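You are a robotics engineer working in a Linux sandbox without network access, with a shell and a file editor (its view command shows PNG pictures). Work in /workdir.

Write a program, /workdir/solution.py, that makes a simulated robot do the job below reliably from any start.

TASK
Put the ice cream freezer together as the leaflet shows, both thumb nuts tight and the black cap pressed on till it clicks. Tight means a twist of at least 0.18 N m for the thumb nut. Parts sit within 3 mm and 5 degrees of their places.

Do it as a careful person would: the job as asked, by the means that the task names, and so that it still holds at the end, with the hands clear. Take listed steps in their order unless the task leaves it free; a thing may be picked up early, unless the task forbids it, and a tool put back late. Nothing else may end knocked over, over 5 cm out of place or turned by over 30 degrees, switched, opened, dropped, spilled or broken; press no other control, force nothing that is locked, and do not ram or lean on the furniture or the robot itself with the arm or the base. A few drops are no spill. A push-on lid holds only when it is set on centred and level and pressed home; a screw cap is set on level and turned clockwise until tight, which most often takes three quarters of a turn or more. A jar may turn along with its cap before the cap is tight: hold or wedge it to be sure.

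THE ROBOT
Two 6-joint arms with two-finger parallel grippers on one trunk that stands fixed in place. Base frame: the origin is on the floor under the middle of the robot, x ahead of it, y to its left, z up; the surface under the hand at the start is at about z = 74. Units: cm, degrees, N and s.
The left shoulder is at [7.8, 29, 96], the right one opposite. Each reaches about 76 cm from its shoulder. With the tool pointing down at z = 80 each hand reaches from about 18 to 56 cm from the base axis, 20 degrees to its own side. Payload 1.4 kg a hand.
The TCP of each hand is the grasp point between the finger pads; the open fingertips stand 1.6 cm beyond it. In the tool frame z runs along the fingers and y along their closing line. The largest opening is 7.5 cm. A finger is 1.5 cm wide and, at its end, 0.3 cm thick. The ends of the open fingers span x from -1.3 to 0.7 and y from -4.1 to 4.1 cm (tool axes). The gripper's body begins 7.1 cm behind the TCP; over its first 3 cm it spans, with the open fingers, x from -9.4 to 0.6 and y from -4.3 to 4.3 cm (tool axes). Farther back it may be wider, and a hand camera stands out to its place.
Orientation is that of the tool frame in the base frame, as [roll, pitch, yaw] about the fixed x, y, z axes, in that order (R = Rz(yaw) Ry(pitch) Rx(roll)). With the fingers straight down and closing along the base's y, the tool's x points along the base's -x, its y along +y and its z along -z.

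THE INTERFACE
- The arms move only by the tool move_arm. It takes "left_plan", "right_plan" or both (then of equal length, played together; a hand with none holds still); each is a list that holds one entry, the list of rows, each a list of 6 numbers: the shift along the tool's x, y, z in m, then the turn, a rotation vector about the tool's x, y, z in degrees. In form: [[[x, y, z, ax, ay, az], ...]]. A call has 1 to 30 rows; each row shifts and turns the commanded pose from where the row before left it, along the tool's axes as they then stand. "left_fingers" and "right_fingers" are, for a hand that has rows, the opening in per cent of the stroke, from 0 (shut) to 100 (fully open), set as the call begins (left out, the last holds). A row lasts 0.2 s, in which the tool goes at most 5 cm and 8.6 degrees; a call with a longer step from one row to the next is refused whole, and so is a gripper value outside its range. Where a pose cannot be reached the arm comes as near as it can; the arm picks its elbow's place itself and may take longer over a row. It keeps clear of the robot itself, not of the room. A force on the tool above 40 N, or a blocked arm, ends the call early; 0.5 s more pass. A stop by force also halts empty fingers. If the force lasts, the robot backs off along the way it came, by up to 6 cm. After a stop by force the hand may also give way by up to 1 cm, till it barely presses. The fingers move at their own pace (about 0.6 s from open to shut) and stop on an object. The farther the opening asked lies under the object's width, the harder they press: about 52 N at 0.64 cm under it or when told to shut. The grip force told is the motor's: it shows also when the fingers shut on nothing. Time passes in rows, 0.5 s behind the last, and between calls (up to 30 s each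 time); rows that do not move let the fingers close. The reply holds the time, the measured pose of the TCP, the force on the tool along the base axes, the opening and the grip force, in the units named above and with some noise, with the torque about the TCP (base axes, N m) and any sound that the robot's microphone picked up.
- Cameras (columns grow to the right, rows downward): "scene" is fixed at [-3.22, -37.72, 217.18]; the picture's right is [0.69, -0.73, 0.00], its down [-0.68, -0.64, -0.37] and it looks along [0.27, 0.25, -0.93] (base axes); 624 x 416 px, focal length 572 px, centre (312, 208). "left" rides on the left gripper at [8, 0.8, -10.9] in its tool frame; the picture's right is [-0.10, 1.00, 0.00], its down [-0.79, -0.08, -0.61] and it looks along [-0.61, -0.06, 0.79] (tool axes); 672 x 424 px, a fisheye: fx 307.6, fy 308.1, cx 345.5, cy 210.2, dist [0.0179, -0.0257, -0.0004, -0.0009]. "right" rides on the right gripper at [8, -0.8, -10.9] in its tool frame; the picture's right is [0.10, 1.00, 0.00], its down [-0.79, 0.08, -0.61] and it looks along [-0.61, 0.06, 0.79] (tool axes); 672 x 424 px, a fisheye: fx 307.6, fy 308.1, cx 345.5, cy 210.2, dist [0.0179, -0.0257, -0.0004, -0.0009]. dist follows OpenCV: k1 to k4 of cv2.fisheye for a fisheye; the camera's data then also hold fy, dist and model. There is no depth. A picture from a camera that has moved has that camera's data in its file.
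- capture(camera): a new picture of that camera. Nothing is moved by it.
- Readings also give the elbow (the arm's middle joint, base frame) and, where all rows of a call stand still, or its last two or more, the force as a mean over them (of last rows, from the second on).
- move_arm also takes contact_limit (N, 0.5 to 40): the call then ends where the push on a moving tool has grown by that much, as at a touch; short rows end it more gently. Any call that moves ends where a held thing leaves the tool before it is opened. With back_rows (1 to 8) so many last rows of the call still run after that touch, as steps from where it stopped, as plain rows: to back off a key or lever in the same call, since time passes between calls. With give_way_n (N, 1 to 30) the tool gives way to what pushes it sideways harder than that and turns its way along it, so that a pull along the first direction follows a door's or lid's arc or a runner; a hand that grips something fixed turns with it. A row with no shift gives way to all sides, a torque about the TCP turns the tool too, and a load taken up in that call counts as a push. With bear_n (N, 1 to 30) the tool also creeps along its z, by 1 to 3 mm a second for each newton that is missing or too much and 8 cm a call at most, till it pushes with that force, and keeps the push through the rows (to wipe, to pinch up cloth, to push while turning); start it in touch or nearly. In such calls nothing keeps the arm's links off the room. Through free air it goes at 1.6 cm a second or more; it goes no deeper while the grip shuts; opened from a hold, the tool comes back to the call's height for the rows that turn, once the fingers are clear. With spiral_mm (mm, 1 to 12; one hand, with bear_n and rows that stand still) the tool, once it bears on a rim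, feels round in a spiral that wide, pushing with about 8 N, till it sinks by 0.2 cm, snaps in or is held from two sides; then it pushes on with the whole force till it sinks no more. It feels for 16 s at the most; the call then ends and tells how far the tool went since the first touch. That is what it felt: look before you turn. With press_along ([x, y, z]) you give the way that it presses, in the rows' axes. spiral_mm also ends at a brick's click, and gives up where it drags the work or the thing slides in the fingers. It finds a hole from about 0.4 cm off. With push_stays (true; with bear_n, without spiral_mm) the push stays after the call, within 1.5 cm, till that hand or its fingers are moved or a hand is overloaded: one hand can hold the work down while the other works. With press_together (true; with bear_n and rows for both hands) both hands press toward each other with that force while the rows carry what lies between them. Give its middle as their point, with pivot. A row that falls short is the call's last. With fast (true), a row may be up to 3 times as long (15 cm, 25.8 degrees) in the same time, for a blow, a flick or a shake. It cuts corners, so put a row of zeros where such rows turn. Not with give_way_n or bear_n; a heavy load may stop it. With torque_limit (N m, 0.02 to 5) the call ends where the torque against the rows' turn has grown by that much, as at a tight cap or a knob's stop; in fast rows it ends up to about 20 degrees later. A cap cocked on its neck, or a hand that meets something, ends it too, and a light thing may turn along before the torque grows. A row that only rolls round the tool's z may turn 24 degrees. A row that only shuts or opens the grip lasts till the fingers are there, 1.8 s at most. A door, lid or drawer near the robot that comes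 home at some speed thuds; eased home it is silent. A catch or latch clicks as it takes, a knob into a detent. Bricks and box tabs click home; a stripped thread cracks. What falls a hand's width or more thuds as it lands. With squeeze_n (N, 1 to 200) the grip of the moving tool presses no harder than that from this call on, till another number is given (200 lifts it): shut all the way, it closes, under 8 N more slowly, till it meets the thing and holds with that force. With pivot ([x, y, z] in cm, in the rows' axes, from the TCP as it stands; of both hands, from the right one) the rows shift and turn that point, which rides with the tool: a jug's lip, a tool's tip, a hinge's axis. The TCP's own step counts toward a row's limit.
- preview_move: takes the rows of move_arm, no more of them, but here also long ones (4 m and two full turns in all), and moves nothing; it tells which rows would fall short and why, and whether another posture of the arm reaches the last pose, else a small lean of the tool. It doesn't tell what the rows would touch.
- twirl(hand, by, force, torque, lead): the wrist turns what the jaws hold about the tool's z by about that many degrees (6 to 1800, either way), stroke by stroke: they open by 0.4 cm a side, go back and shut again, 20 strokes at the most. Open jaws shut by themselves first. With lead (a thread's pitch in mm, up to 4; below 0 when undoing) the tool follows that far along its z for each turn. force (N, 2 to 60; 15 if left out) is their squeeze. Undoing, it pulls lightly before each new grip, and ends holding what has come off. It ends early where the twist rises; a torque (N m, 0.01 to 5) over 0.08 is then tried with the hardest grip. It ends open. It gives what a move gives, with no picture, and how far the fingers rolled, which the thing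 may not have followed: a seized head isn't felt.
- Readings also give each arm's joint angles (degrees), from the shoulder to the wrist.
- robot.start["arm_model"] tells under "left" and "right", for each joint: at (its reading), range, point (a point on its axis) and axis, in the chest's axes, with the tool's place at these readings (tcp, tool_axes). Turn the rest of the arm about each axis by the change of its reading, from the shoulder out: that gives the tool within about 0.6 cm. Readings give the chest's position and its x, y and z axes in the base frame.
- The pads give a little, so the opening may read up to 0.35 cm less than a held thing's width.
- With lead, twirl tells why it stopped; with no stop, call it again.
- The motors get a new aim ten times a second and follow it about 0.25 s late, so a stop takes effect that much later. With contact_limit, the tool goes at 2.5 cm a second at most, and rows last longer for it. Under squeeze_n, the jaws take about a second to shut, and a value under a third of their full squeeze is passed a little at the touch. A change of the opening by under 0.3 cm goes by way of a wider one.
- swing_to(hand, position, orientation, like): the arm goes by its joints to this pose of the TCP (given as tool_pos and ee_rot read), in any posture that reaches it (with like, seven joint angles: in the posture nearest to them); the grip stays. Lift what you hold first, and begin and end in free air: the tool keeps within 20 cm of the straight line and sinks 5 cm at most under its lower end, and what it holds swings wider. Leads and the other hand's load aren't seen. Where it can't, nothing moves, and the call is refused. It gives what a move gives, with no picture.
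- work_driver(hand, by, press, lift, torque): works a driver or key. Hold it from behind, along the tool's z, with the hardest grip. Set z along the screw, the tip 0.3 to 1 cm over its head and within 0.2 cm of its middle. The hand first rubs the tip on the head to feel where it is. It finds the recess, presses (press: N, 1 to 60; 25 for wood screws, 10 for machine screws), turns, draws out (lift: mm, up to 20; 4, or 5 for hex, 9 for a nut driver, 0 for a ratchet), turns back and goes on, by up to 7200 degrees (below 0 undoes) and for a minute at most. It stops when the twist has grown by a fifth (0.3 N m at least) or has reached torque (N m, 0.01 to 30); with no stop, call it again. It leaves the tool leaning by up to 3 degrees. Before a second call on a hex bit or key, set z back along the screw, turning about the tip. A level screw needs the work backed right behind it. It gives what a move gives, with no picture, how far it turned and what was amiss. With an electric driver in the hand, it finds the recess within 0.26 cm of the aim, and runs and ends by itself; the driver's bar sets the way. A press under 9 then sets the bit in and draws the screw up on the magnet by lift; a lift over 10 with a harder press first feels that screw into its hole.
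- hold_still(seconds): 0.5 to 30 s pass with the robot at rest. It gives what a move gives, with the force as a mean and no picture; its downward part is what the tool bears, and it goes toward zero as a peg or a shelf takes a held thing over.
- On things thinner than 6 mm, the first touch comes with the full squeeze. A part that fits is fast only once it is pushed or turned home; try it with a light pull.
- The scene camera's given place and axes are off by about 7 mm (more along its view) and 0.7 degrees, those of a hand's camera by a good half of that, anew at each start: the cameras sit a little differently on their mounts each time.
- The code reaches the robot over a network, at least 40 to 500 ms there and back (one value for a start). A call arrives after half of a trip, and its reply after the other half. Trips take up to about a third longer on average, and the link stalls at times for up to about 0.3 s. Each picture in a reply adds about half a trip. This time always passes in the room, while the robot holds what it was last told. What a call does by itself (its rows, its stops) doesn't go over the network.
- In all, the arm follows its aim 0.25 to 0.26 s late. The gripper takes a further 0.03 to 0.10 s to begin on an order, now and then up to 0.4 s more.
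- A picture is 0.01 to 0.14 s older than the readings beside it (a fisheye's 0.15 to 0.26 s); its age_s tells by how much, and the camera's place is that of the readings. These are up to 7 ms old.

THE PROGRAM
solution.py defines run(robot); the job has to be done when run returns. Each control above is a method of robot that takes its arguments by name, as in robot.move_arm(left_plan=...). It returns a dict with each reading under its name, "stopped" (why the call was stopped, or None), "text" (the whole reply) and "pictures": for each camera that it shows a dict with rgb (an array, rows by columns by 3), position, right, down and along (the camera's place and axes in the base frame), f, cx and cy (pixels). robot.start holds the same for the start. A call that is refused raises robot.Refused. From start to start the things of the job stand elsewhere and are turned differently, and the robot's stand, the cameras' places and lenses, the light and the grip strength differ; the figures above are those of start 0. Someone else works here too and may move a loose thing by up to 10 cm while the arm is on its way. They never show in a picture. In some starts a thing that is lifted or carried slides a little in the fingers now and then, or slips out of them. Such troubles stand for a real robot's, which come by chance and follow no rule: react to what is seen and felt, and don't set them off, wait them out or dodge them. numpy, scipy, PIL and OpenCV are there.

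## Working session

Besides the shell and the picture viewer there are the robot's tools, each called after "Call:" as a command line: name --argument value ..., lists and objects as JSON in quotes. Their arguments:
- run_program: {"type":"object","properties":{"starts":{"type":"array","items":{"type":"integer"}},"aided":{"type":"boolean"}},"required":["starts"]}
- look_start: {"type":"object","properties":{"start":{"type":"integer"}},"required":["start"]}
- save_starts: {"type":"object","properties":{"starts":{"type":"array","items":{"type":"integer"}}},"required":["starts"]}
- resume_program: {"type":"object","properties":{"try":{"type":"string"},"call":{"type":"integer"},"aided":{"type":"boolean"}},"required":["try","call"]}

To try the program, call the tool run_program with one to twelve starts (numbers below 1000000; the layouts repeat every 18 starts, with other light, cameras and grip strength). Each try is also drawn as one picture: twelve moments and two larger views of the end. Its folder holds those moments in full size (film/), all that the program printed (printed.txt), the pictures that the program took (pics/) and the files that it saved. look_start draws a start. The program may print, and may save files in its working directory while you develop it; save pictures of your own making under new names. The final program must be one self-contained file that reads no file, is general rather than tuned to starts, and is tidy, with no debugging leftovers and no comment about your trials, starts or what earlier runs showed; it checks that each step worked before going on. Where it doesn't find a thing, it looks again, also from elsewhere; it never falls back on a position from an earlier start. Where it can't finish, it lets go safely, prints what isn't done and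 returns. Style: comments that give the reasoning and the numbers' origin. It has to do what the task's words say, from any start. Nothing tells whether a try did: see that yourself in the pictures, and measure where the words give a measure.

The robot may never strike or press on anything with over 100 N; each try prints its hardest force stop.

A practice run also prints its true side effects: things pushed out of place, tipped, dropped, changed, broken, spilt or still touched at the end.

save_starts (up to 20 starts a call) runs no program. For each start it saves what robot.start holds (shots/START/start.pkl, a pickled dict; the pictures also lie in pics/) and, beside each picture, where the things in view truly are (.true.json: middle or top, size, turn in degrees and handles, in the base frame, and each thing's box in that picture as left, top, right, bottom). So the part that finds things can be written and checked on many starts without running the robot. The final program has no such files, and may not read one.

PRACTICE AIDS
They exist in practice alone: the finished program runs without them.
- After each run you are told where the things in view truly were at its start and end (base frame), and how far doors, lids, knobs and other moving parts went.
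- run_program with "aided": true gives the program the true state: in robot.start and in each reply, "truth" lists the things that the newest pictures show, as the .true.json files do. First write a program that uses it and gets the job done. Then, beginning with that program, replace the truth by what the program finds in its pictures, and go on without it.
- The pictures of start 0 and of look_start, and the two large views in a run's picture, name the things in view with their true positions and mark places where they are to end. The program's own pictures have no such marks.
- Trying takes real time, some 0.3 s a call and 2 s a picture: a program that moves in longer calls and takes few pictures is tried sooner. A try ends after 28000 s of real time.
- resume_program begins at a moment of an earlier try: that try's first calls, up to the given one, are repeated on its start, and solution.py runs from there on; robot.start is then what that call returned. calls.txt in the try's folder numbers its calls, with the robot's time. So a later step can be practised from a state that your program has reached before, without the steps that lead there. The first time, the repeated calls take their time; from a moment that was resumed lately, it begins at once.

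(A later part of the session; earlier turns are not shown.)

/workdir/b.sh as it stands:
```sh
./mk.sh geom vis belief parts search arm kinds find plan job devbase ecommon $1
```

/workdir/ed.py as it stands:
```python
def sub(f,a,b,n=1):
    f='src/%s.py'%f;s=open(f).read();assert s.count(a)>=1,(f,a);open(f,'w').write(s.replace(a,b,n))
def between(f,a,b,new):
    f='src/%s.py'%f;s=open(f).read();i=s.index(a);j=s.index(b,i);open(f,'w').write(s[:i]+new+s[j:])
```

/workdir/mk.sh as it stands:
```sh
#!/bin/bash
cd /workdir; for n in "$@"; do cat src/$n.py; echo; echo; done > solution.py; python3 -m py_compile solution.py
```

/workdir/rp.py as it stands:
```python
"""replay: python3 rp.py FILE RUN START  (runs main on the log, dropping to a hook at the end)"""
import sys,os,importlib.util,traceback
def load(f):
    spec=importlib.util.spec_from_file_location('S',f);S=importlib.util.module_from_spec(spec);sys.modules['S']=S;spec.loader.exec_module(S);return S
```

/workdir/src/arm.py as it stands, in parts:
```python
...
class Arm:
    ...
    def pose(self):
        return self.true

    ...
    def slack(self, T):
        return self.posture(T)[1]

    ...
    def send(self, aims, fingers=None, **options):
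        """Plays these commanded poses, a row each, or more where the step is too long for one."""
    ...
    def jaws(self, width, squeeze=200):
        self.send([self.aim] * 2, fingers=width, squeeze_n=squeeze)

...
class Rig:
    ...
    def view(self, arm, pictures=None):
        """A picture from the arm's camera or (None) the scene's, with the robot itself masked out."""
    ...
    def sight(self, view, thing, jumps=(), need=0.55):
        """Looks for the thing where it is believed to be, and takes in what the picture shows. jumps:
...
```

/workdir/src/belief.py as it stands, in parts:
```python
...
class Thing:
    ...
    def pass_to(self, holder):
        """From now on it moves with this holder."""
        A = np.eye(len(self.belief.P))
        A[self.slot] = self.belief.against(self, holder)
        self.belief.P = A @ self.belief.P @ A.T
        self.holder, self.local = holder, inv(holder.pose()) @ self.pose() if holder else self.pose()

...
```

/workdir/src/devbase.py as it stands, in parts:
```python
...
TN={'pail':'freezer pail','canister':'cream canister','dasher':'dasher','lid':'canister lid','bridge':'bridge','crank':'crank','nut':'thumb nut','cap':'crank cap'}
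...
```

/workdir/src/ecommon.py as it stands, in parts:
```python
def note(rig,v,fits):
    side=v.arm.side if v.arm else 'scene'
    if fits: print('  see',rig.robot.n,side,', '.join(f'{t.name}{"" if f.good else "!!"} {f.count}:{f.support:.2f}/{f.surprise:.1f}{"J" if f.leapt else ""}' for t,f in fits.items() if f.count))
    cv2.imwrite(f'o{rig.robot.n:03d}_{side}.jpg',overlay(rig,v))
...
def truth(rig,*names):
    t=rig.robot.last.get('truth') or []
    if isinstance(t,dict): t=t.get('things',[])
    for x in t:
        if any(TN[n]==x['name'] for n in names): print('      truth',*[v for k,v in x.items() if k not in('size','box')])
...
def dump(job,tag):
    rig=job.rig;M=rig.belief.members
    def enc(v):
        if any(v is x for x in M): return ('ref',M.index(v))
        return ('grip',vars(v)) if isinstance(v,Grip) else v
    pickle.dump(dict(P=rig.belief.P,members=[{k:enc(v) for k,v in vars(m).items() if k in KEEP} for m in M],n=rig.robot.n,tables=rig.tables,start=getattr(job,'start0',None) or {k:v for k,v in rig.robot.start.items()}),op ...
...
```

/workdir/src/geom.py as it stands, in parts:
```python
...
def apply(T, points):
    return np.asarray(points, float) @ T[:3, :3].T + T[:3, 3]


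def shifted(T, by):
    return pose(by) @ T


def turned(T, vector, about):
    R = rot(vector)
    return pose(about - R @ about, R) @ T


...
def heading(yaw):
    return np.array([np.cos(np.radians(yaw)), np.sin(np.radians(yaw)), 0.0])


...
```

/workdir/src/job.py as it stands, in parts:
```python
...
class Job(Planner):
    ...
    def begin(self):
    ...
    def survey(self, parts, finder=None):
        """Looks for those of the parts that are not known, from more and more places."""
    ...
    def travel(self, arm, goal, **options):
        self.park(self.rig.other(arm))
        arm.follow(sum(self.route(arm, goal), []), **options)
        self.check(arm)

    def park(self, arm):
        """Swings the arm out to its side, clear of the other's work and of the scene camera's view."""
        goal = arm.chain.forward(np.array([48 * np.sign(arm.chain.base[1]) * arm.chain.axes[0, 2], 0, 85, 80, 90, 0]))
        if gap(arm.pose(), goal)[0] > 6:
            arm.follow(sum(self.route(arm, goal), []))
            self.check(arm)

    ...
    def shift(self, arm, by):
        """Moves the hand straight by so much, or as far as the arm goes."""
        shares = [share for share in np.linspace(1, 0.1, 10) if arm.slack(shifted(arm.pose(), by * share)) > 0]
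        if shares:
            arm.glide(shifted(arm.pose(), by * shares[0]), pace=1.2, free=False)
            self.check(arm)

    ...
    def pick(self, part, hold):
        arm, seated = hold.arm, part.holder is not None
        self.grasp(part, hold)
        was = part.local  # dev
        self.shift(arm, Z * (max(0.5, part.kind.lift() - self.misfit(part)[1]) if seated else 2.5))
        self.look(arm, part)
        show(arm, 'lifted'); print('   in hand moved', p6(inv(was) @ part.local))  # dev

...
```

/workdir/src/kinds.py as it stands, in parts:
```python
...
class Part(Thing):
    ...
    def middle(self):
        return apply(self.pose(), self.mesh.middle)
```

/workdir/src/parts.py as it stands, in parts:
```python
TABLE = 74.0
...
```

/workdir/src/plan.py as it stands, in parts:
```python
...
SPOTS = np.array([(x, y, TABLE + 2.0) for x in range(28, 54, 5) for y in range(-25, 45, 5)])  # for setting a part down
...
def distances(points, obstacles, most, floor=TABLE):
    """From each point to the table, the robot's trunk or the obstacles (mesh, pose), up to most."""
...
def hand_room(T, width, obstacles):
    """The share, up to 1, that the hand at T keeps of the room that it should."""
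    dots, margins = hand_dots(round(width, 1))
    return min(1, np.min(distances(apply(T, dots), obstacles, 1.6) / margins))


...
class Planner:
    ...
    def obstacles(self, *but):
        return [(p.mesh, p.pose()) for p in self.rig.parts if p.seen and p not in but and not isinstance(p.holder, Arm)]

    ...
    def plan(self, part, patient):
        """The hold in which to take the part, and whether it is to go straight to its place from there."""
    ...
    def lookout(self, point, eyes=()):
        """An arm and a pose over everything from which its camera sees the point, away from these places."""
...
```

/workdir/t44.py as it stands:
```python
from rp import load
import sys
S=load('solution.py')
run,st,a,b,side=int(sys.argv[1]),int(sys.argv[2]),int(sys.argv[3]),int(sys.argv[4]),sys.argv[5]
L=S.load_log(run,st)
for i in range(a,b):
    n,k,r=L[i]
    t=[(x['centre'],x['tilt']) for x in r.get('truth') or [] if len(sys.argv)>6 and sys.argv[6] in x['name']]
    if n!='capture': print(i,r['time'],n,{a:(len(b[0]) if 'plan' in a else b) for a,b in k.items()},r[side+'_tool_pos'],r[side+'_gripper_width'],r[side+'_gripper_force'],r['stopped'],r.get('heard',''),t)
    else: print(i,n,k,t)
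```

```bash
cd /workdir && sed -n '/DROPPED canister/,$p' runs/031_start6/dbg.txt | head -n 48 | cut -c1-170; python3 t44.py 31 6 14 70 left canister | grep -v capture | cut -c1-200; ls runs/031_start6/o0[1-7]*; cat > mont.py <<'E'
import sys,cv2,numpy as np,glob
run,st=sys.argv[1:3];d=f'/workdir/runs/{int(run):03d}_start{st}/'
ims=[cv2.resize(cv2.imread(glob.glob(d+f'o{int(n):03d}_*')[0]),(672,424),interpolation=cv2.INTER_AREA) for n in sys.argv[3:]]
for im,n in zip(ims,sys.argv[3:]): cv2.putText(im,n,(5,20),0,0.7,(0,255,0),2)
ims+=[ims[0]*0]*(len(ims)%2)
cv2.imwrite('/tmp/m.png',np.vstack([np.hstack(ims[i:i+2]) for i in range(0,len(ims),2)]))
E
```

```text
DROPPED canister from 15 at [43.79 35.56 99.  ] tilt 8
      truth cream canister [56.3, 40.6, 78.0] -79.0 90 [72.4, 83.6]
dropped
     try canister 0.51 1 [  61.78   41.78   78.    120.95   12.71 -120.95] -> 0.00 [0.84 0.   0.  ]
     try canister 0.33 1 [54.69 40.08 74.    0.    0.    0.  ] -> 0.00 [0.29]
     try canister 0.33 1 [63.31 21.77 74.    0.    0.    0.  ] -> 0.00 [0.23]
     try canister 0.31 0 [64.92 21.77 74.    0.    0.    0.  ] -> 0.00 [0.38]
     try canister 0.23 1 [59.54 18.   74.    0.    0.    0.  ] -> 0.00 [0.19]
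  survey 0 missing ['canister']
     try canister 0.51 1 [  61.8    41.78   78.01  120.98   12.71 -120.95] -> 0.00 [0.84 0.62 0.   0.   0.  ]
     try canister 0.43 4 [  61.78   41.78   78.    120.95   12.71 -120.95] -> 0.00 [0.65 0.   0.   0.85 0.  ]
     try canister 0.33 1 [54.72 40.08 74.01  0.01 -0.01 -0.02] -> 0.00 [0.29]
     try canister 0.33 1 [63.33 21.77 74.01  0.01 -0.01 -0.02] -> 0.00 [0.3]
     try canister 0.32 4 [54.69 14.77 74.    0.    0.    0.  ] -> 0.00 [0.23]
     try canister 0.32 4 [61.15 21.77 74.    0.    0.    0.  ] -> 0.00 [0.31]
     try canister 0.31 0 [64.94 21.76 74.    0.01 -0.01 -0.02] -> 0.00 [0.35]
     try canister 0.30 3 [64.92 21.77 74.    0.    0.    0.  ] -> 0.00 [0.37]
     try canister 0.23 4 [  70.93   20.61   78.   -120.95   12.71  120.95] -> 0.00 [0.31]
     try canister 0.23 1 [59.56 18.   74.    0.01 -0.01 -0.02] -> 0.00 [0.29]
  survey 1 missing ['canister']
     try canister 0.51 1 [  61.82   41.78   78.01  120.98   12.69 -120.97] -> 0.82 [0.84 0.79 0.   0.65 0.   0.   0.  ]
  survey 2 missing []
PICK canister left cost 16.9 lean 31 [55.9  40.55 80.57]
  see 27 left pail 135:0.93/1.5J, canister 211:0.69/0.9, dasher 553:0.85/1.0
  see 29 left canister 380:0.71/2.0J
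  see 31 left canister 497:0.68/2.9
at grip left # 32 true [55.64 40.42 80.63] err [-0.03 -0.03  0.03] [ 0.23 -0.15  0.11] F [-5.5 -1.   0.8] [ 0.    0.03 -0.01] w 7.49 0.0
   # 34 move_arm stopped in row 5 (left hand): the held thing left the tool; the commanded pose is now the measured one {'stopped in row 5 (left hand)': 'the held thing l
the canister left the fingers
     try canister 0.47 1 [ 66.96  12.68  78.   -55.85  76.87  55.85] -> 0.00 [0.28]
     try canister 0.42 0 [  76.97   22.16   78.    125.24    4.37 -125.24] -> 0.00 [0.51]
     try canister 0.33 1 [  75.89   23.77   78.    125.24    4.37 -125.24] -> 0.00 [0.31]
     try canister 0.31 0 [64.92 21.77 74.    0.    0.    0.  ] -> 0.00 [0.37]
     try canister 0.28 1 [  62.32   40.7    78.    120.95   12.71 -120.95] -> 0.00 [0.64 0.   0.  ]
     try canister 0.27 1 [54.69 28.77 74.    0.    0.    0.  ] -> 0.00 [0.3]
     try canister 0.25 0 [70.85 21.77 74.    0.    0.    0.  ] -> 0.00 [0.48]
  survey 0 missing ['canister']
     try canister 0.56 4 [ 66.88  14.02  78.   -67.81  70.22  67.81] -> 0.00 [0.7  0.5  0.   0.38 0.5 ]
     try canister 0.47 1 [ 66.96  12.68  78.   -55.82  76.87  55.84] -> 0.00 [0.26]
     try canister 0.46 4 [  61.78   40.7    78.    120.95   12.71 -120.95] -> 0.00 [0.68 0.   0.   0.64 0.  ]
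     try canister 0.42 0 [  76.97   22.16   78.    125.24    4.39 -125.25] -> 0.00 [0.51]
     try canister 0.41 3 [  76.97   22.16   78.    125.24    4.37 -125.24] -> 0.00 [0.52]
     try canister 0.35 4 [57.38 23.38 74.    0.    0.    0.  ] -> 0.00 [0.29]
     try canister 0.33 1 [  75.89   23.77   78.    125.26    4.36 -125.26] -> 0.00 [0.28]
     try canister 0.33 4 [55.77 15.85 74.    0.    0.    0.  ] -> 0.00 [0.23]
     try canister 0.31 0 [64.92 21.77 74.    0.01  0.    0.  ] -> 0.00 [0.37]
     try canister 0.30 3 [64.92 21.77 74.    0.    0.    0.  ] -> 0.00 [0.35]
     try canister 0.28 1 [  62.33   40.71   78.01  120.97   12.7  -120.97] -> 0.00 [0.64 0.68 0.   0.   0.  ]
14 46.2 move_arm {'left_plan': 4} [44.15, 34.32, 100.28] 0.39 54.3 None  [([44.2, 38.2, 94.7], 5), ([29.3, 43.4, 75.2], 0)]
15 48.4 move_arm {'left_plan': 7, 'left_fingers': 22.666666666666668} [43.02, 31.55, 104.49] 1.69 0.1 None thud [([56.3, 40.6, 78.0], 90), ([29.3, 43.4, 75.2], 0)]
20 58.7 move_arm {'left_plan': 13, 'left_fingers': 100.0} [45.46, 37.66, 95.6] 7.49 0.0 None  [([56.3, 40.6, 78.0], 90), ([29.3, 43.4, 75.2], 0)]
23 68.5 move_arm {'left_plan': 14, 'left_fingers': 100.0} [42.35, 30.68, 95.64] 7.49 0.0 None  [([56.3, 40.6, 78.0], 90), ([29.3, 43.4, 75.2], 0)]
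26 79.9 move_arm {'left_plan': 13, 'left_fingers': 100.0} [48.95, 39.32, 94.77] 7.49 0.0 None  [([56.3, 40.6, 78.0], 90), ([29.3, 43.4, 75.2], 0)]
28 82.9 move_arm {'left_plan': 8} [52.9, 40.17, 85.23] 7.49 0.0 None  [([56.3, 40.6, 78.0], 90), ([29.3, 43.4, 75.2], 0)]
30 85.4 move_arm {'left_plan': 6, 'left_fingers': 100.0} [55.03, 40.48, 81.84] 7.49 0.0 None  [([56.3, 40.5, 78.0], 90), ([29.3, 43.4, 75.2], 0)]
32 87.4 move_arm {'left_plan': 3} [55.63, 40.32, 81.15] 7.49 0.0 None  [([56.4, 40.5, 78.0], 90), ([29.3, 43.4, 75.2], 0)]
33 88.7 move_arm {'left_plan': 2, 'squeeze_n': 200, 'left_fingers': 0.0} [55.64, 40.35, 81.14] 7.36 53.9 None  [([56.4, 40.5, 78.0], 90), ([29.3, 43.4, 75.2], 0)]
34 90.4 move_arm {'left_plan': 5} [56.1, 40.44, 84.05] 0.0 41.0 stopped in row 5 (left hand): the held thing left the tool; the commanded pose is now the measured one  [([56.3, 39.7, 78.0], 90), ([29.
35 91.8 move_arm {'left_plan': 3} [56.1, 40.43, 84.05] 0.0 41.7 None  [([56.3, 39.7, 78.0], 90), ([29.3, 43.4, 75.2], 0)]
36 93.2 move_arm {'left_plan': 3} [56.19, 40.44, 84.11] 0.0 41.6 None  [([56.3, 39.7, 78.0], 90), ([29.3, 43.4, 75.2], 0)]
37 94.7 move_arm {'left_plan': 2, 'squeeze_n': 200, 'left_fingers': 16.0} [56.18, 40.41, 84.12] 1.2 0.1 None  [([56.3, 39.7, 78.0], 90), ([29.3, 43.4, 75.2], 0)]
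41 107.6 move_arm {'left_plan': 15, 'left_fingers': 100.0} [40.83, 36.49, 98.54] 7.49 0.0 None  [([56.3, 39.7, 78.0], 90)]
44 119.7 move_arm {'left_plan': 11, 'left_fingers': 100.0} [40.66, 45.05, 97.57] 7.49 0.1 None  [([56.3, 39.7, 78.0], 90), ([29.3, 43.4, 75.2], 0)]
47 131.1 move_arm {'left_plan': 9, 'left_fingers': 100.0} [44.9, 46.08, 95.5] 7.49 0.1 None  [([56.3, 39.7, 78.0], 90), ([29.3, 43.4, 75.2], 0)]
49 134.3 move_arm {'left_plan': 9} [51.89, 42.78, 84.99] 7.49 0.1 None  [([56.3, 39.7, 78.0], 90), ([29.3, 43.4, 75.2], 0)]
51 137.0 move_arm {'left_plan': 7, 'left_fingers': 100.0} [54.8, 41.05, 81.05] 7.49 0.1 None  [([56.3, 39.7, 78.0], 90), ([29.3, 43.4, 75.2], 0)]
53 138.9 move_arm {'left_plan': 3} [55.53, 40.9, 80.51] 7.49 0.1 None  [([56.4, 39.7, 78.0], 90), ([29.3, 43.4, 75.2], 0)]
54 140.3 move_arm {'left_plan': 3} [55.56, 40.9, 80.51] 7.49 0.0 None  [([56.4, 39.7, 78.0], 90), ([29.3, 43.4, 75.2], 0)]
55 141.7 move_arm {'left_plan': 3} [55.61, 40.88, 80.5] 7.49 0.1 None  [([56.5, 39.7, 78.0], 90), ([29.3, 43.4, 75.2], 0)]
56 143.3 move_arm {'left_plan': 2, 'squeeze_n': 200, 'left_fingers': 0.0} [55.62, 40.88, 80.49] 7.36 46.3 None  [([56.5, 39.7, 78.0], 90), ([29.3, 43.4, 75.2], 0)]
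57 145.0 move_arm {'left_plan': 5} [55.47, 40.95, 81.8] 7.07 53.7 None  [([56.3, 39.6, 78.7], 90), ([29.3, 43.4, 75.2], 0)]
59 153.8 move_arm {'left_plan': 30} [46.36, 37.61, 81.26] 7.05 53.9 None  [([47.7, 34.8, 80.7], 177), ([29.3, 43.4, 75.2], 0)]
61 156.6 move_arm {'left_plan': 6} [46.36, 37.69, 79.94] 7.02 52.1 None  [([47.8, 34.7, 79.6], 180), ([29.3, 43.4, 75.2], 0)]
62 158.0 move_arm {'left_plan': 3} [46.39, 37.6, 79.97] 7.02 52.1 None  [([47.8, 34.7, 79.6], 180), ([29.3, 43.4, 75.2], 0)]
63 159.6 move_arm {'left_plan': 2, 'squeeze_n': 200, 'left_fingers': 100.0} [46.4, 37.56, 79.98] 7.49 0.1 None  []
64 161.6 move_arm {'left_plan': 6} [45.6, 41.11, 82.75] 7.49 0.0 None  []
66 169.3 move_arm {'left_plan': 30, 'left_fingers': 46.666666666666664} [45.9, 31.43, 94.21] 3.51 0.1 None  []
67 170.7 move_arm {'left_plan': 3, 'left_fingers': 46.666666666666664} [46.52, 31.04, 94.68] 3.51 0.1 None  []
69 173.5 move_arm {'left_plan': 7} [46.94, 30.68, 88.51] 3.51 0.0 None  []
runs/031_start6/o013_left.jpg
runs/031_start6/o019_left.jpg
runs/031_start6/o019_right.jpg
runs/031_start6/o019_scene.jpg
runs/031_start6/o022_left.jpg
runs/031_start6/o022_scene.jpg
runs/031_start6/o025_left.jpg
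runs/031_start6/o025_scene.jpg
runs/031_start6/o027_left.jpg
runs/031_start6/o029_left.jpg
runs/031_start6/o031_left.jpg
runs/031_start6/o040_left.jpg
runs/031_start6/o040_right.jpg
runs/031_start6/o040_scene.jpg
runs/031_start6/o043_left.jpg
runs/031_start6/o043_scene.jpg
runs/031_start6/o046_left.jpg
runs/031_start6/o046_scene.jpg
runs/031_start6/o048_left.jpg
runs/031_start6/o050_left.jpg
runs/031_start6/o052_left.jpg
runs/031_start6/o058_left.jpg
runs/031_start6/o060_left.jpg
runs/031_start6/o065_left.jpg
runs/031_start6/o068_left.jpg
runs/031_start6/o070_left.jpg
runs/031_start6/o073_left.jpg
runs/031_start6/o073_right.jpg
runs/031_start6/o073_scene.jpg
runs/031_start6/o076_left.jpg
runs/031_start6/o076_scene.jpg
runs/031_start6/o079_left.jpg
runs/031_start6/o079_scene.jpg
```

```bash
cd /workdir && ls mont.py && python3 mont.py 31 6 25 27 29 48 50 70
```

```text
mont.py
```

View /tmp/m.png

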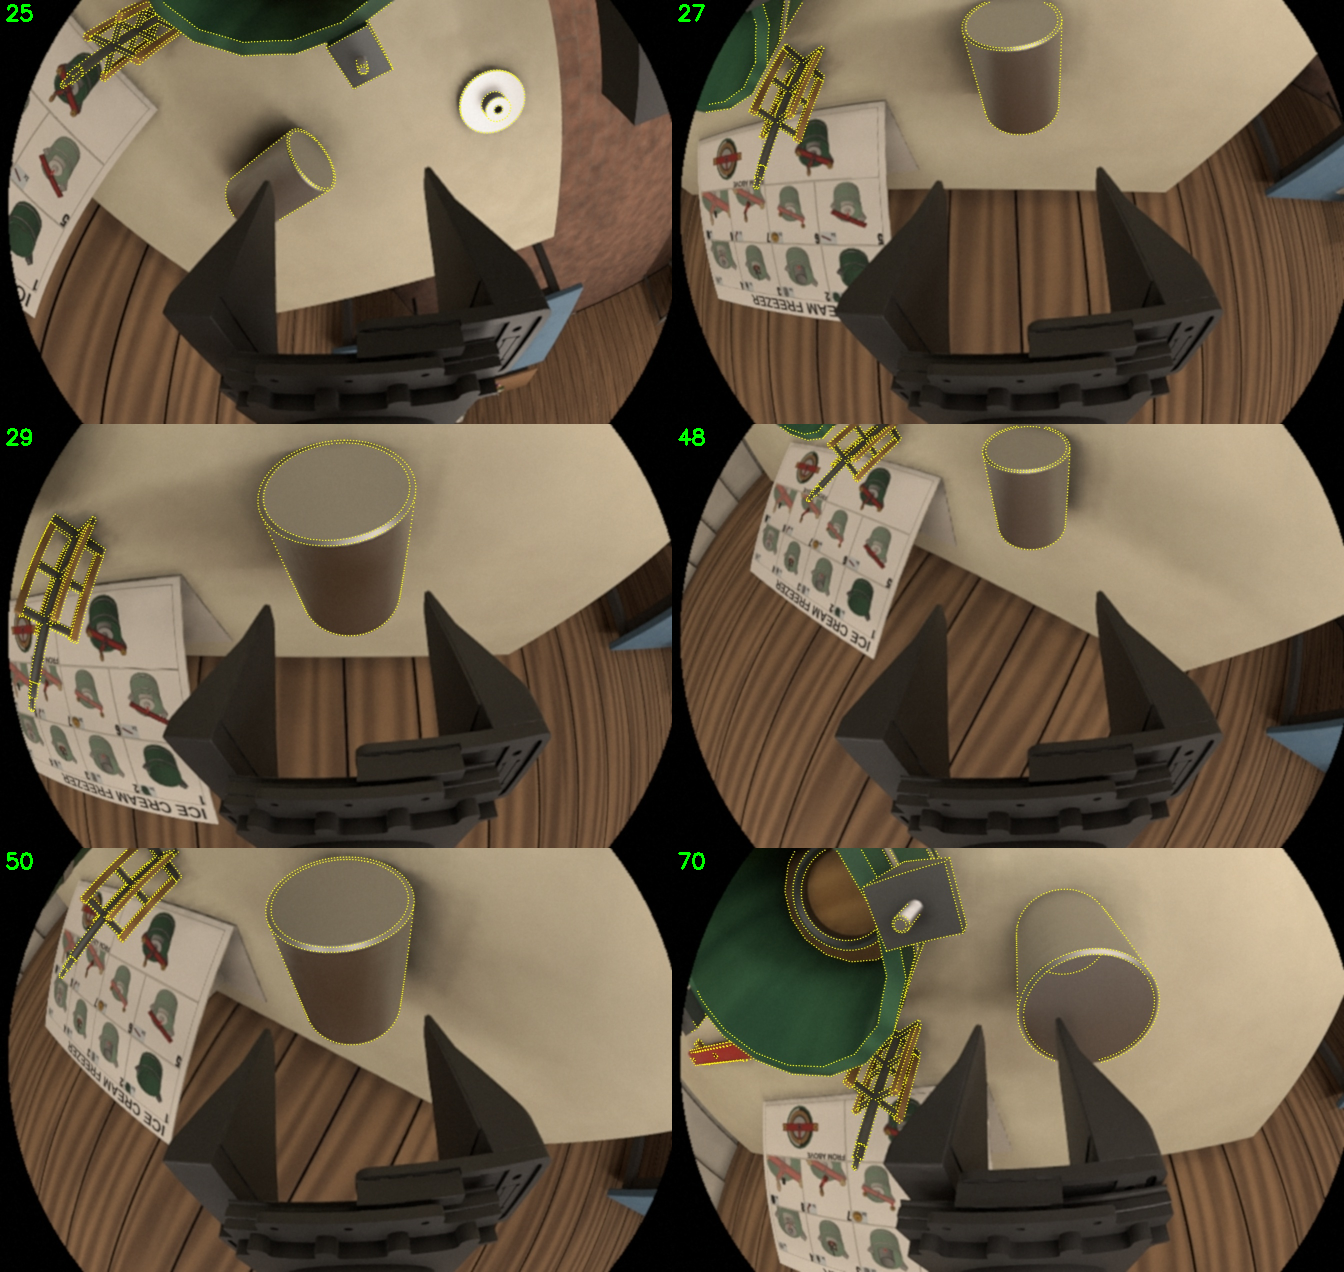

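```bash
cd /workdir && python3 mont.py 31 3 33 35 37 55 72 74
```

```text
(no output)
```

View /tmp/m.png

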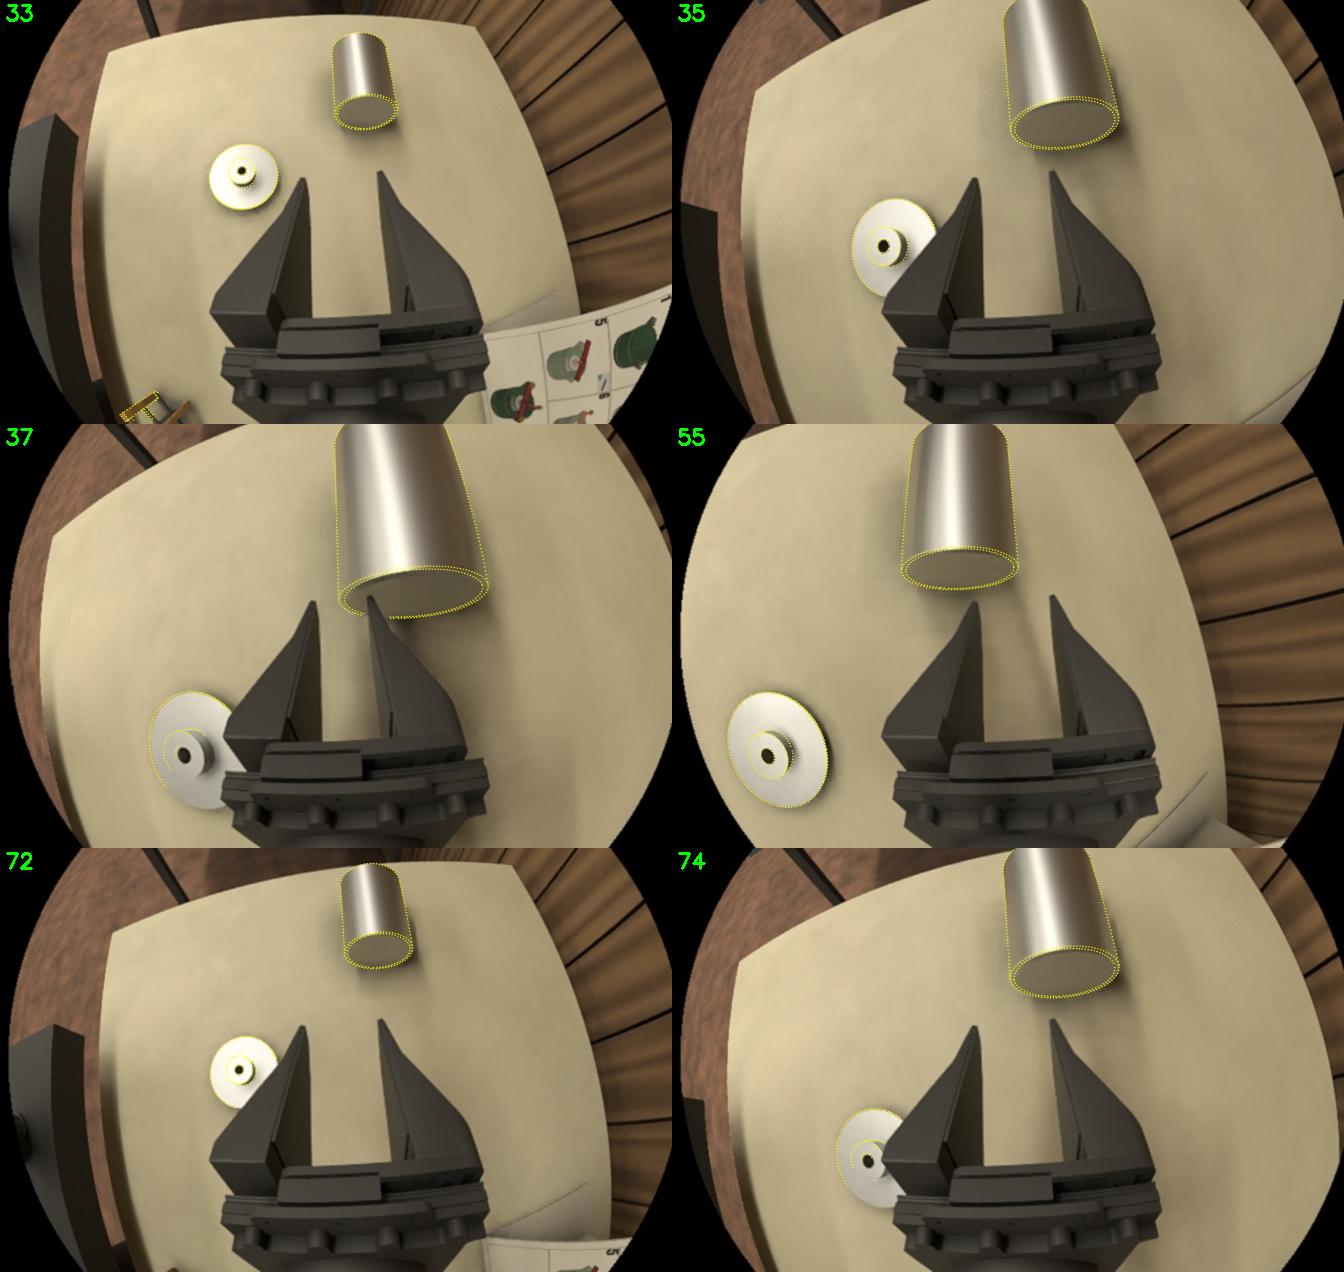

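```bash
cd /workdir && grep -c "^PICK" runs/02[3469]_*/dbg.txt | tr '\n' ' '; echo; grep "left the fingers\|not where it was" runs/02[0-9]_*/dbg.txt | cut -c1-100; cat > src/e14.py <<'E'
def main(robot,start):
    job=Job(robot);job.begin();rng=np.random.default_rng(start);rig=job.rig;out=[]
    for i in (0,1):
        part=job.steps[i]
        for k in range(4):
            try:
                if not part.seen: job.survey([part])
                hold,_=job.plan(part,False);job.pick(part,hold);break
            except Trouble as e: print(e)
        arm=hold.arm
        free=[s for s in SPOTS[np.argsort(-distances(SPOTS,job.obstacles(part),30,floor=0))] if 36<s[0]<50 and s[1]*(1 if arm is rig.left else -1)>5]
        T=shifted(arm.pose(),np.r_[(free[0]-part.middle())[:2],0])
        T=turned(T,heading(rng.uniform(0,360))*28,apply(T@part.local,part.mesh.middle))
        T=shifted(T,Z*(TABLE+4-apply(T@part.local,part.mesh.points)[:,2].min()))
        try: job.travel(arm,T)
        except Trouble as e: print(e)
        arm.jaws(3.5);part.pass_to(None);part.seen=False;arm.send([arm.aim]*10);job.shift(arm,Z*6);job.park(arm)
        robot.capture(camera='scene');truth(rig,part.name)
        t=[x for x in robot.last['truth'] if x['name']==TN[part.name]]
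        if t and i==0:
            p=np.array(t[0]['centre']);eyes=[]
            for k in range(9):
                arm,T=job.lookout(p,eyes)
                if not arm: break
                try: job.travel(arm,T,fingers=7.5)
                except Trouble as e: print(e);eyes.append((T@arm.camera.local)[:3,3]);continue
                v=rig.view(arm);eyes.append(arm.camera.pose()[:3,3]);rig.sight(v,job.pail);note(rig,v,{})
                out.append((robot.n,arm.side,arm.camera.pose(),v.table,[x for x in robot.last['truth'] if x['name']==TN[part.name]]))
        job.survey([part]);print('FOUND',part.name,part.seen,part.middle(),part.pose()[:3,2])
        dump(job,'lying'+part.name)
    pickle.dump(out,open('ends.pkl','wb'))
E
./b.sh e14
```

```text
runs/023_start0/dbg.txt:8 runs/023_start2/dbg.txt:8 runs/024_start1/dbg.txt:5 runs/024_start13/dbg.txt:9 runs/024_start14/dbg.txt:11 runs/024_start4/dbg.txt:10 runs/024_start5/dbg.txt:9 runs/024_start7/dbg.txt:9 runs/026_start1/dbg.txt:10 runs/026_start11/dbg.txt:8 runs/026_start3/dbg.txt:9 runs/026_start6/dbg.txt:8 runs/026_start8/dbg.txt:18 runs/026_start9/dbg.txt:8 runs/029_start10/dbg.txt:9 runs/029_start12/dbg.txt:22 runs/029_start16/dbg.txt:8 runs/029_start17/dbg.txt:8 runs/029_start26/dbg.txt:9 runs/029_start29/dbg.txt:9 
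runs/022_start0/dbg.txt:the bridge left the fingers
runs/022_start0/dbg.txt:the pail is not where it was
runs/022_start0/dbg.txt:the nut is not where it was
runs/024_start14/dbg.txt:the crank is not where it was
runs/024_start4/dbg.txt:the lid is not where it was
runs/026_start1/dbg.txt:the bridge left the fingers
runs/026_start3/dbg.txt:the cap is not where it was
runs/026_start8/dbg.txt:the cap is not where it was
runs/029_start12/dbg.txt:the nut left the fingers
runs/029_start26/dbg.txt:the nut left the fingers
runs/029_start29/dbg.txt:the nut is not where it was
```

Call:
run_program --starts '[0,5,10,13]' --aided true

```text
start 0: the program ran to its end; ended at 180 s after 71 calls; force stops 0; side effects: none; picture: runs/032_start0/film.png
truly, at the start (base frame, cm): freezer pail middle [46.3, 11.6, 81.9], turned -19.0 degrees; cream canister middle [33.4, 32.9, 79.6], turned 140.0 degrees; dasher middle [24.9, 17.4, 81.9], turned -90.0 degrees; canister lid middle [61.6, 40.3, 75.2], turned -155.0 degrees; bridge middle [48.3, -21.7, 75.7], turned -93.0 degrees; crank middle [39.3, -26.4, 76.5], turned -144.0 degrees; thumb nut middle [55.3, -10.7, 74.7], turned -108.0 degrees; thumb nut middle [35.4, -19.1, 74.7], turned 13.0 degrees; crank cap middle [23.7, -8.7, 74.9], turned 112.0 degrees; bridge rest middle [48.3, -21.7, 74.6], turned -93.0 degrees
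truly, at the end (base frame, cm): freezer pail middle [46.3, 11.6, 81.9], turned -19.0 degrees; cream canister middle [41.2, 37.9, 79.6], turned 133.0 degrees; dasher middle [34.0, 25.8, 81.9], turned -97.0 degrees; canister lid middle [61.6, 40.3, 75.2], turned -155.0 degrees; bridge middle [48.3, -21.7, 75.7], turned -93.0 degrees; crank middle [39.3, -26.4, 76.5], turned -144.0 degrees; thumb nut middle [55.3, -10.7, 74.7], turned -108.0 degrees; thumb nut middle [35.4, -19.1, 74.7], turned 13.0 degrees; crank cap middle [23.7, -8.7, 74.9], turned 112.0 degrees

start 5: the program ran to its end; ended at 152 s after 69 calls; force stops 0; side effects: none; picture: runs/032_start5/film.png
truly, at the start (base frame, cm): freezer pail middle [36.7, 27.0, 81.9], turned -168.0 degrees; cream canister middle [31.2, 49.9, 79.6], turned -49.0 degrees; dasher middle [59.1, 29.8, 81.9], turned -83.0 degrees; canister lid middle [60.4, 50.5, 75.2], turned -71.0 degrees; bridge middle [56.1, -7.3, 75.7], turned -66.0 degrees; crank middle [35.7, -19.4, 76.5], turned -166.0 degrees; thumb nut middle [35.4, 1.6, 74.7], turned -174.0 degrees; thumb nut middle [34.6, 6.9, 74.7], turned 133.0 degrees; crank cap middle [50.8, 11.3, 74.9], turned -147.0 degrees; bridge rest middle [56.1, -7.3, 74.6], turned -66.0 degrees
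truly, at the end (base frame, cm): freezer pail middle [36.7, 27.0, 81.9], turned -168.0 degrees; cream canister middle [50.2, 40.0, 79.6], turned -48.0 degrees; dasher middle [45.6, 10.8, 81.9], turned -96.0 degrees; canister lid middle [60.4, 50.5, 75.2], turned -71.0 degrees; bridge middle [56.1, -7.3, 75.7], turned -66.0 degrees; crank middle [35.7, -19.4, 76.5], turned -166.0 degrees; thumb nut middle [35.4, 1.6, 74.7], turned -174.0 degrees; thumb nut middle [34.6, 6.9, 74.7], turned 133.0 degrees; crank cap middle [50.8, 11.3, 74.9], turned -147.0 degrees; bridge rest middle [56.1, -7.3, 74.6], turned -66.0 degrees; leaflet middle [77.0, 20.3, 87.3], turned -95.0 degrees

start 10: the program ran to its end; ended at 284 s after 103 calls; force stops 0; side effects: none; picture: runs/032_start10/film.png
truly, at the start (base frame, cm): freezer pail middle [43.9, 15.0, 81.9], turned -177.0 degrees; cream canister middle [63.4, 44.2, 79.6], turned 176.0 degrees; dasher middle [50.7, 40.9, 81.9], turned -10.0 degrees; canister lid middle [29.2, 41.4, 75.2], turned 178.0 degrees; bridge middle [52.5, -18.0, 75.7], turned -91.0 degrees; crank middle [62.5, -5.0, 76.5], turned 55.0 degrees; thumb nut middle [45.9, -13.4, 74.7], turned -44.0 degrees; thumb nut middle [33.9, -26.0, 74.7], turned -35.0 degrees; crank cap middle [31.4, -0.1, 74.9], turned -146.0 degrees; bridge rest middle [52.5, -18.0, 74.6], turned -91.0 degrees
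truly, at the end (base frame, cm): freezer pail middle [43.9, 15.0, 81.9], turned -177.0 degrees; cream canister middle [37.8, 30.3, 79.6], turned -179.0 degrees; dasher middle [44.3, 37.1, 80.7], turned -29.0 degrees; canister lid middle [29.2, 41.4, 75.2], turned 178.0 degrees; bridge middle [52.5, -18.0, 75.7], turned -91.0 degrees; crank middle [62.5, -5.0, 76.5], turned 55.0 degrees; thumb nut middle [45.9, -13.4, 74.7], turned -44.0 degrees; thumb nut middle [33.9, -26.0, 74.7], turned -35.0 degrees; crank cap middle [31.4, -0.1, 74.9], turned -146.0 degrees; bridge rest middle [52.5, -18.0, 74.6], turned -91.0 degrees

start 13: the program ran to its end; ended at 154 s after 69 calls; force stops 0; side effects: none; picture: runs/032_start13/film.png
truly, at the start (base frame, cm): freezer pail middle [55.9, 6.4, 81.9], turned 74.0 degrees; cream canister middle [41.0, 42.2, 79.6], turned 99.0 degrees; dasher middle [43.9, 26.3, 81.9], turned -177.0 degrees; canister lid middle [57.6, 30.4, 75.2], turned 8.0 degrees; bridge middle [63.3, -23.0, 75.7], turned -96.0 degrees; crank middle [50.7, -18.1, 76.5], turned 44.0 degrees; thumb nut middle [39.3, 9.8, 74.7], turned -120.0 degrees; thumb nut middle [40.7, -0.9, 74.7], turned -131.0 degrees; crank cap middle [45.9, -11.9, 74.9], turned -102.0 degrees
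truly, at the end (base frame, cm): freezer pail middle [55.9, 6.4, 81.9], turned 74.0 degrees; cream canister middle [39.4, 42.9, 79.6], turned 103.0 degrees; dasher middle [41.2, 26.8, 81.9], turned 174.0 degrees; canister lid middle [57.6, 30.4, 75.2], turned 8.0 degrees; bridge middle [63.3, -23.0, 75.7], turned -96.0 degrees; crank middle [50.7, -18.1, 76.5], turned 44.0 degrees; thumb nut middle [39.3, 9.8, 74.7], turned -120.0 degrees; thumb nut middle [40.7, -0.9, 74.7], turned -131.0 degrees; crank cap middle [45.9, -11.9, 74.9], turned -102.0 degrees
```

```bash
cd /workdir && python3 - <<'E'
from ed import *
sub('e14',"""        T=turned(T,heading(rng.uniform(0,360))*28,apply(T@part.local,part.mesh.middle))
        T=shifted(T,Z*(TABLE+4-apply(T@part.local,part.mesh.points)[:,2].min()))
""","""        T0=T
        for k in range(200):
            T=turned(T0,heading(rng.uniform(0,360))*62,apply(T0@part.local,part.mesh.middle))
            T=shifted(T,Z*(TABLE+1.5-apply(T@part.local,part.mesh.points)[:,2].min()))
            if arm.slack(T)>6 and hand_room(T,3.5,job.obstacles(part))>0.9: break
""")
E
./b.sh e14
```

```text
(no output)
```

Call:
run_program --starts '[0,5,9,13]' --aided true

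```text
start 0: the program ran to its end; ended at 164 s after 67 calls; force stops 0; side effects: none; picture: runs/033_start0/film.png
truly, at the start (base frame, cm): freezer pail middle [46.3, 11.6, 81.9], turned -19.0 degrees; cream canister middle [33.4, 32.9, 79.6], turned 140.0 degrees; dasher middle [24.9, 17.4, 81.9], turned -90.0 degrees; canister lid middle [61.6, 40.3, 75.2], turned -155.0 degrees; bridge middle [48.3, -21.7, 75.7], turned -93.0 degrees; crank middle [39.3, -26.4, 76.5], turned -144.0 degrees; thumb nut middle [55.3, -10.7, 74.7], turned -108.0 degrees; thumb nut middle [35.4, -19.1, 74.7], turned 13.0 degrees; crank cap middle [23.7, -8.7, 74.9], turned 112.0 degrees; bridge rest middle [48.3, -21.7, 74.6], turned -93.0 degrees
truly, at the end (base frame, cm): freezer pail middle [46.3, 11.6, 81.9], turned -19.0 degrees; cream canister middle [32.7, 32.9, 79.6], turned 136.0 degrees; dasher middle [45.8, 30.0, 76.7], turned -172.0 degrees; canister lid middle [61.6, 40.3, 75.2], turned -155.0 degrees; bridge middle [48.3, -21.7, 75.7], turned -93.0 degrees; crank middle [39.3, -26.4, 76.5], turned -144.0 degrees; thumb nut middle [55.3, -10.7, 74.7], turned -108.0 degrees; thumb nut middle [35.4, -19.1, 74.7], turned 13.0 degrees; crank cap middle [23.7, -8.7, 74.9], turned 112.0 degrees

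start 5: the program ran to its end; ended at 188 s after 73 calls; force stops 0; side effects: none; picture: runs/033_start5/film.png
truly, at the start (base frame, cm): freezer pail middle [36.7, 27.0, 81.9], turned -168.0 degrees; cream canister middle [31.2, 49.9, 79.6], turned -49.0 degrees; dasher middle [59.1, 29.8, 81.9], turned -83.0 degrees; canister lid middle [60.4, 50.5, 75.2], turned -71.0 degrees; bridge middle [56.1, -7.3, 75.7], turned -66.0 degrees; crank middle [35.7, -19.4, 76.5], turned -166.0 degrees; thumb nut middle [35.4, 1.6, 74.7], turned -174.0 degrees; thumb nut middle [34.6, 6.9, 74.7], turned 133.0 degrees; crank cap middle [50.8, 11.3, 74.9], turned -147.0 degrees; bridge rest middle [56.1, -7.3, 74.6], turned -66.0 degrees
truly, at the end (base frame, cm): freezer pail middle [36.7, 27.0, 81.9], turned -168.0 degrees; cream canister middle [26.9, 66.7, 78.0], turned -3.0 degrees; dasher middle [45.3, 40.6, 76.7], turned -157.0 degrees; canister lid middle [60.4, 50.5, 75.2], turned -71.0 degrees; bridge middle [56.1, -7.3, 75.7], turned -66.0 degrees; crank middle [35.7, -19.4, 76.5], turned -166.0 degrees; thumb nut middle [35.4, 1.6, 74.7], turned -174.0 degrees; thumb nut middle [34.6, 6.9, 74.7], turned 133.0 degrees; crank cap middle [50.8, 11.3, 74.9], turned -147.0 degrees

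start 9: the program ran to its end; ended at 200 s after 81 calls; force stops 0; side effects: none; picture: runs/033_start9/film.png
truly, at the start (base frame, cm): freezer pail middle [39.3, 22.2, 81.9], turned -179.0 degrees; cream canister middle [62.8, 15.3, 79.6], turned -173.0 degrees; dasher middle [26.4, 40.7, 81.9], turned -100.0 degrees; canister lid middle [57.3, 56.1, 75.2], turned 0.0 degrees; bridge middle [51.6, -12.4, 75.7], turned -102.0 degrees; crank middle [36.0, -5.0, 76.5], turned 161.0 degrees; thumb nut middle [34.8, 9.5, 74.7], turned -165.0 degrees; thumb nut middle [40.5, 4.0, 74.7], turned 165.0 degrees; crank cap middle [56.0, 2.9, 74.9], turned -41.0 degrees; bridge rest middle [51.6, -12.4, 74.6], turned -102.0 degrees
truly, at the end (base frame, cm): freezer pail middle [39.3, 22.2, 81.9], turned -179.0 degrees; cream canister middle [45.0, 45.8, 78.0], turned 178.0 degrees; dasher middle [44.9, 7.7, 76.7], turned -83.0 degrees; canister lid middle [57.3, 56.1, 75.2], turned 0.0 degrees; bridge middle [51.6, -12.4, 75.7], turned -102.0 degrees; crank middle [36.0, -5.0, 76.5], turned 161.0 degrees; thumb nut middle [34.8, 9.5, 74.7], turned -165.0 degrees; thumb nut middle [40.5, 4.0, 74.7], turned 165.0 degrees; crank cap middle [56.0, 2.9, 74.9], turned -41.0 degrees; bridge rest middle [51.6, -12.4, 74.6], turned -102.0 degrees; leaflet middle [79.5, 16.6, 87.3], turned -91.0 degrees

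start 13: the program ran to its end; ended at 142 s after 63 calls; force stops 0; side effects: none; picture: runs/033_start13/film.png
truly, at the start (base frame, cm): freezer pail middle [55.9, 6.4, 81.9], turned 74.0 degrees; cream canister middle [41.0, 42.2, 79.6], turned 99.0 degrees; dasher middle [43.9, 26.3, 81.9], turned -177.0 degrees; canister lid middle [57.6, 30.4, 75.2], turned 8.0 degrees; bridge middle [63.3, -23.0, 75.7], turned -96.0 degrees; crank middle [50.7, -18.1, 76.5], turned 44.0 degrees; thumb nut middle [39.3, 9.8, 74.7], turned -120.0 degrees; thumb nut middle [40.7, -0.9, 74.7], turned -131.0 degrees; crank cap middle [45.9, -11.9, 74.9], turned -102.0 degrees
truly, at the end (base frame, cm): freezer pail middle [55.9, 6.4, 81.9], turned 74.0 degrees; cream canister middle [39.3, 41.4, 79.6], turned 145.0 degrees; dasher middle [39.1, 23.3, 76.7], turned -144.0 degrees; canister lid middle [57.6, 30.4, 75.2], turned 8.0 degrees; bridge middle [63.3, -23.0, 75.7], turned -96.0 degrees; crank middle [50.7, -18.1, 76.5], turned 44.0 degrees; thumb nut middle [39.3, 9.8, 74.7], turned -120.0 degrees; thumb nut middle [40.7, -0.9, 74.7], turned -131.0 degrees; crank cap middle [45.9, -11.9, 74.9], turned -102.0 degrees
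```

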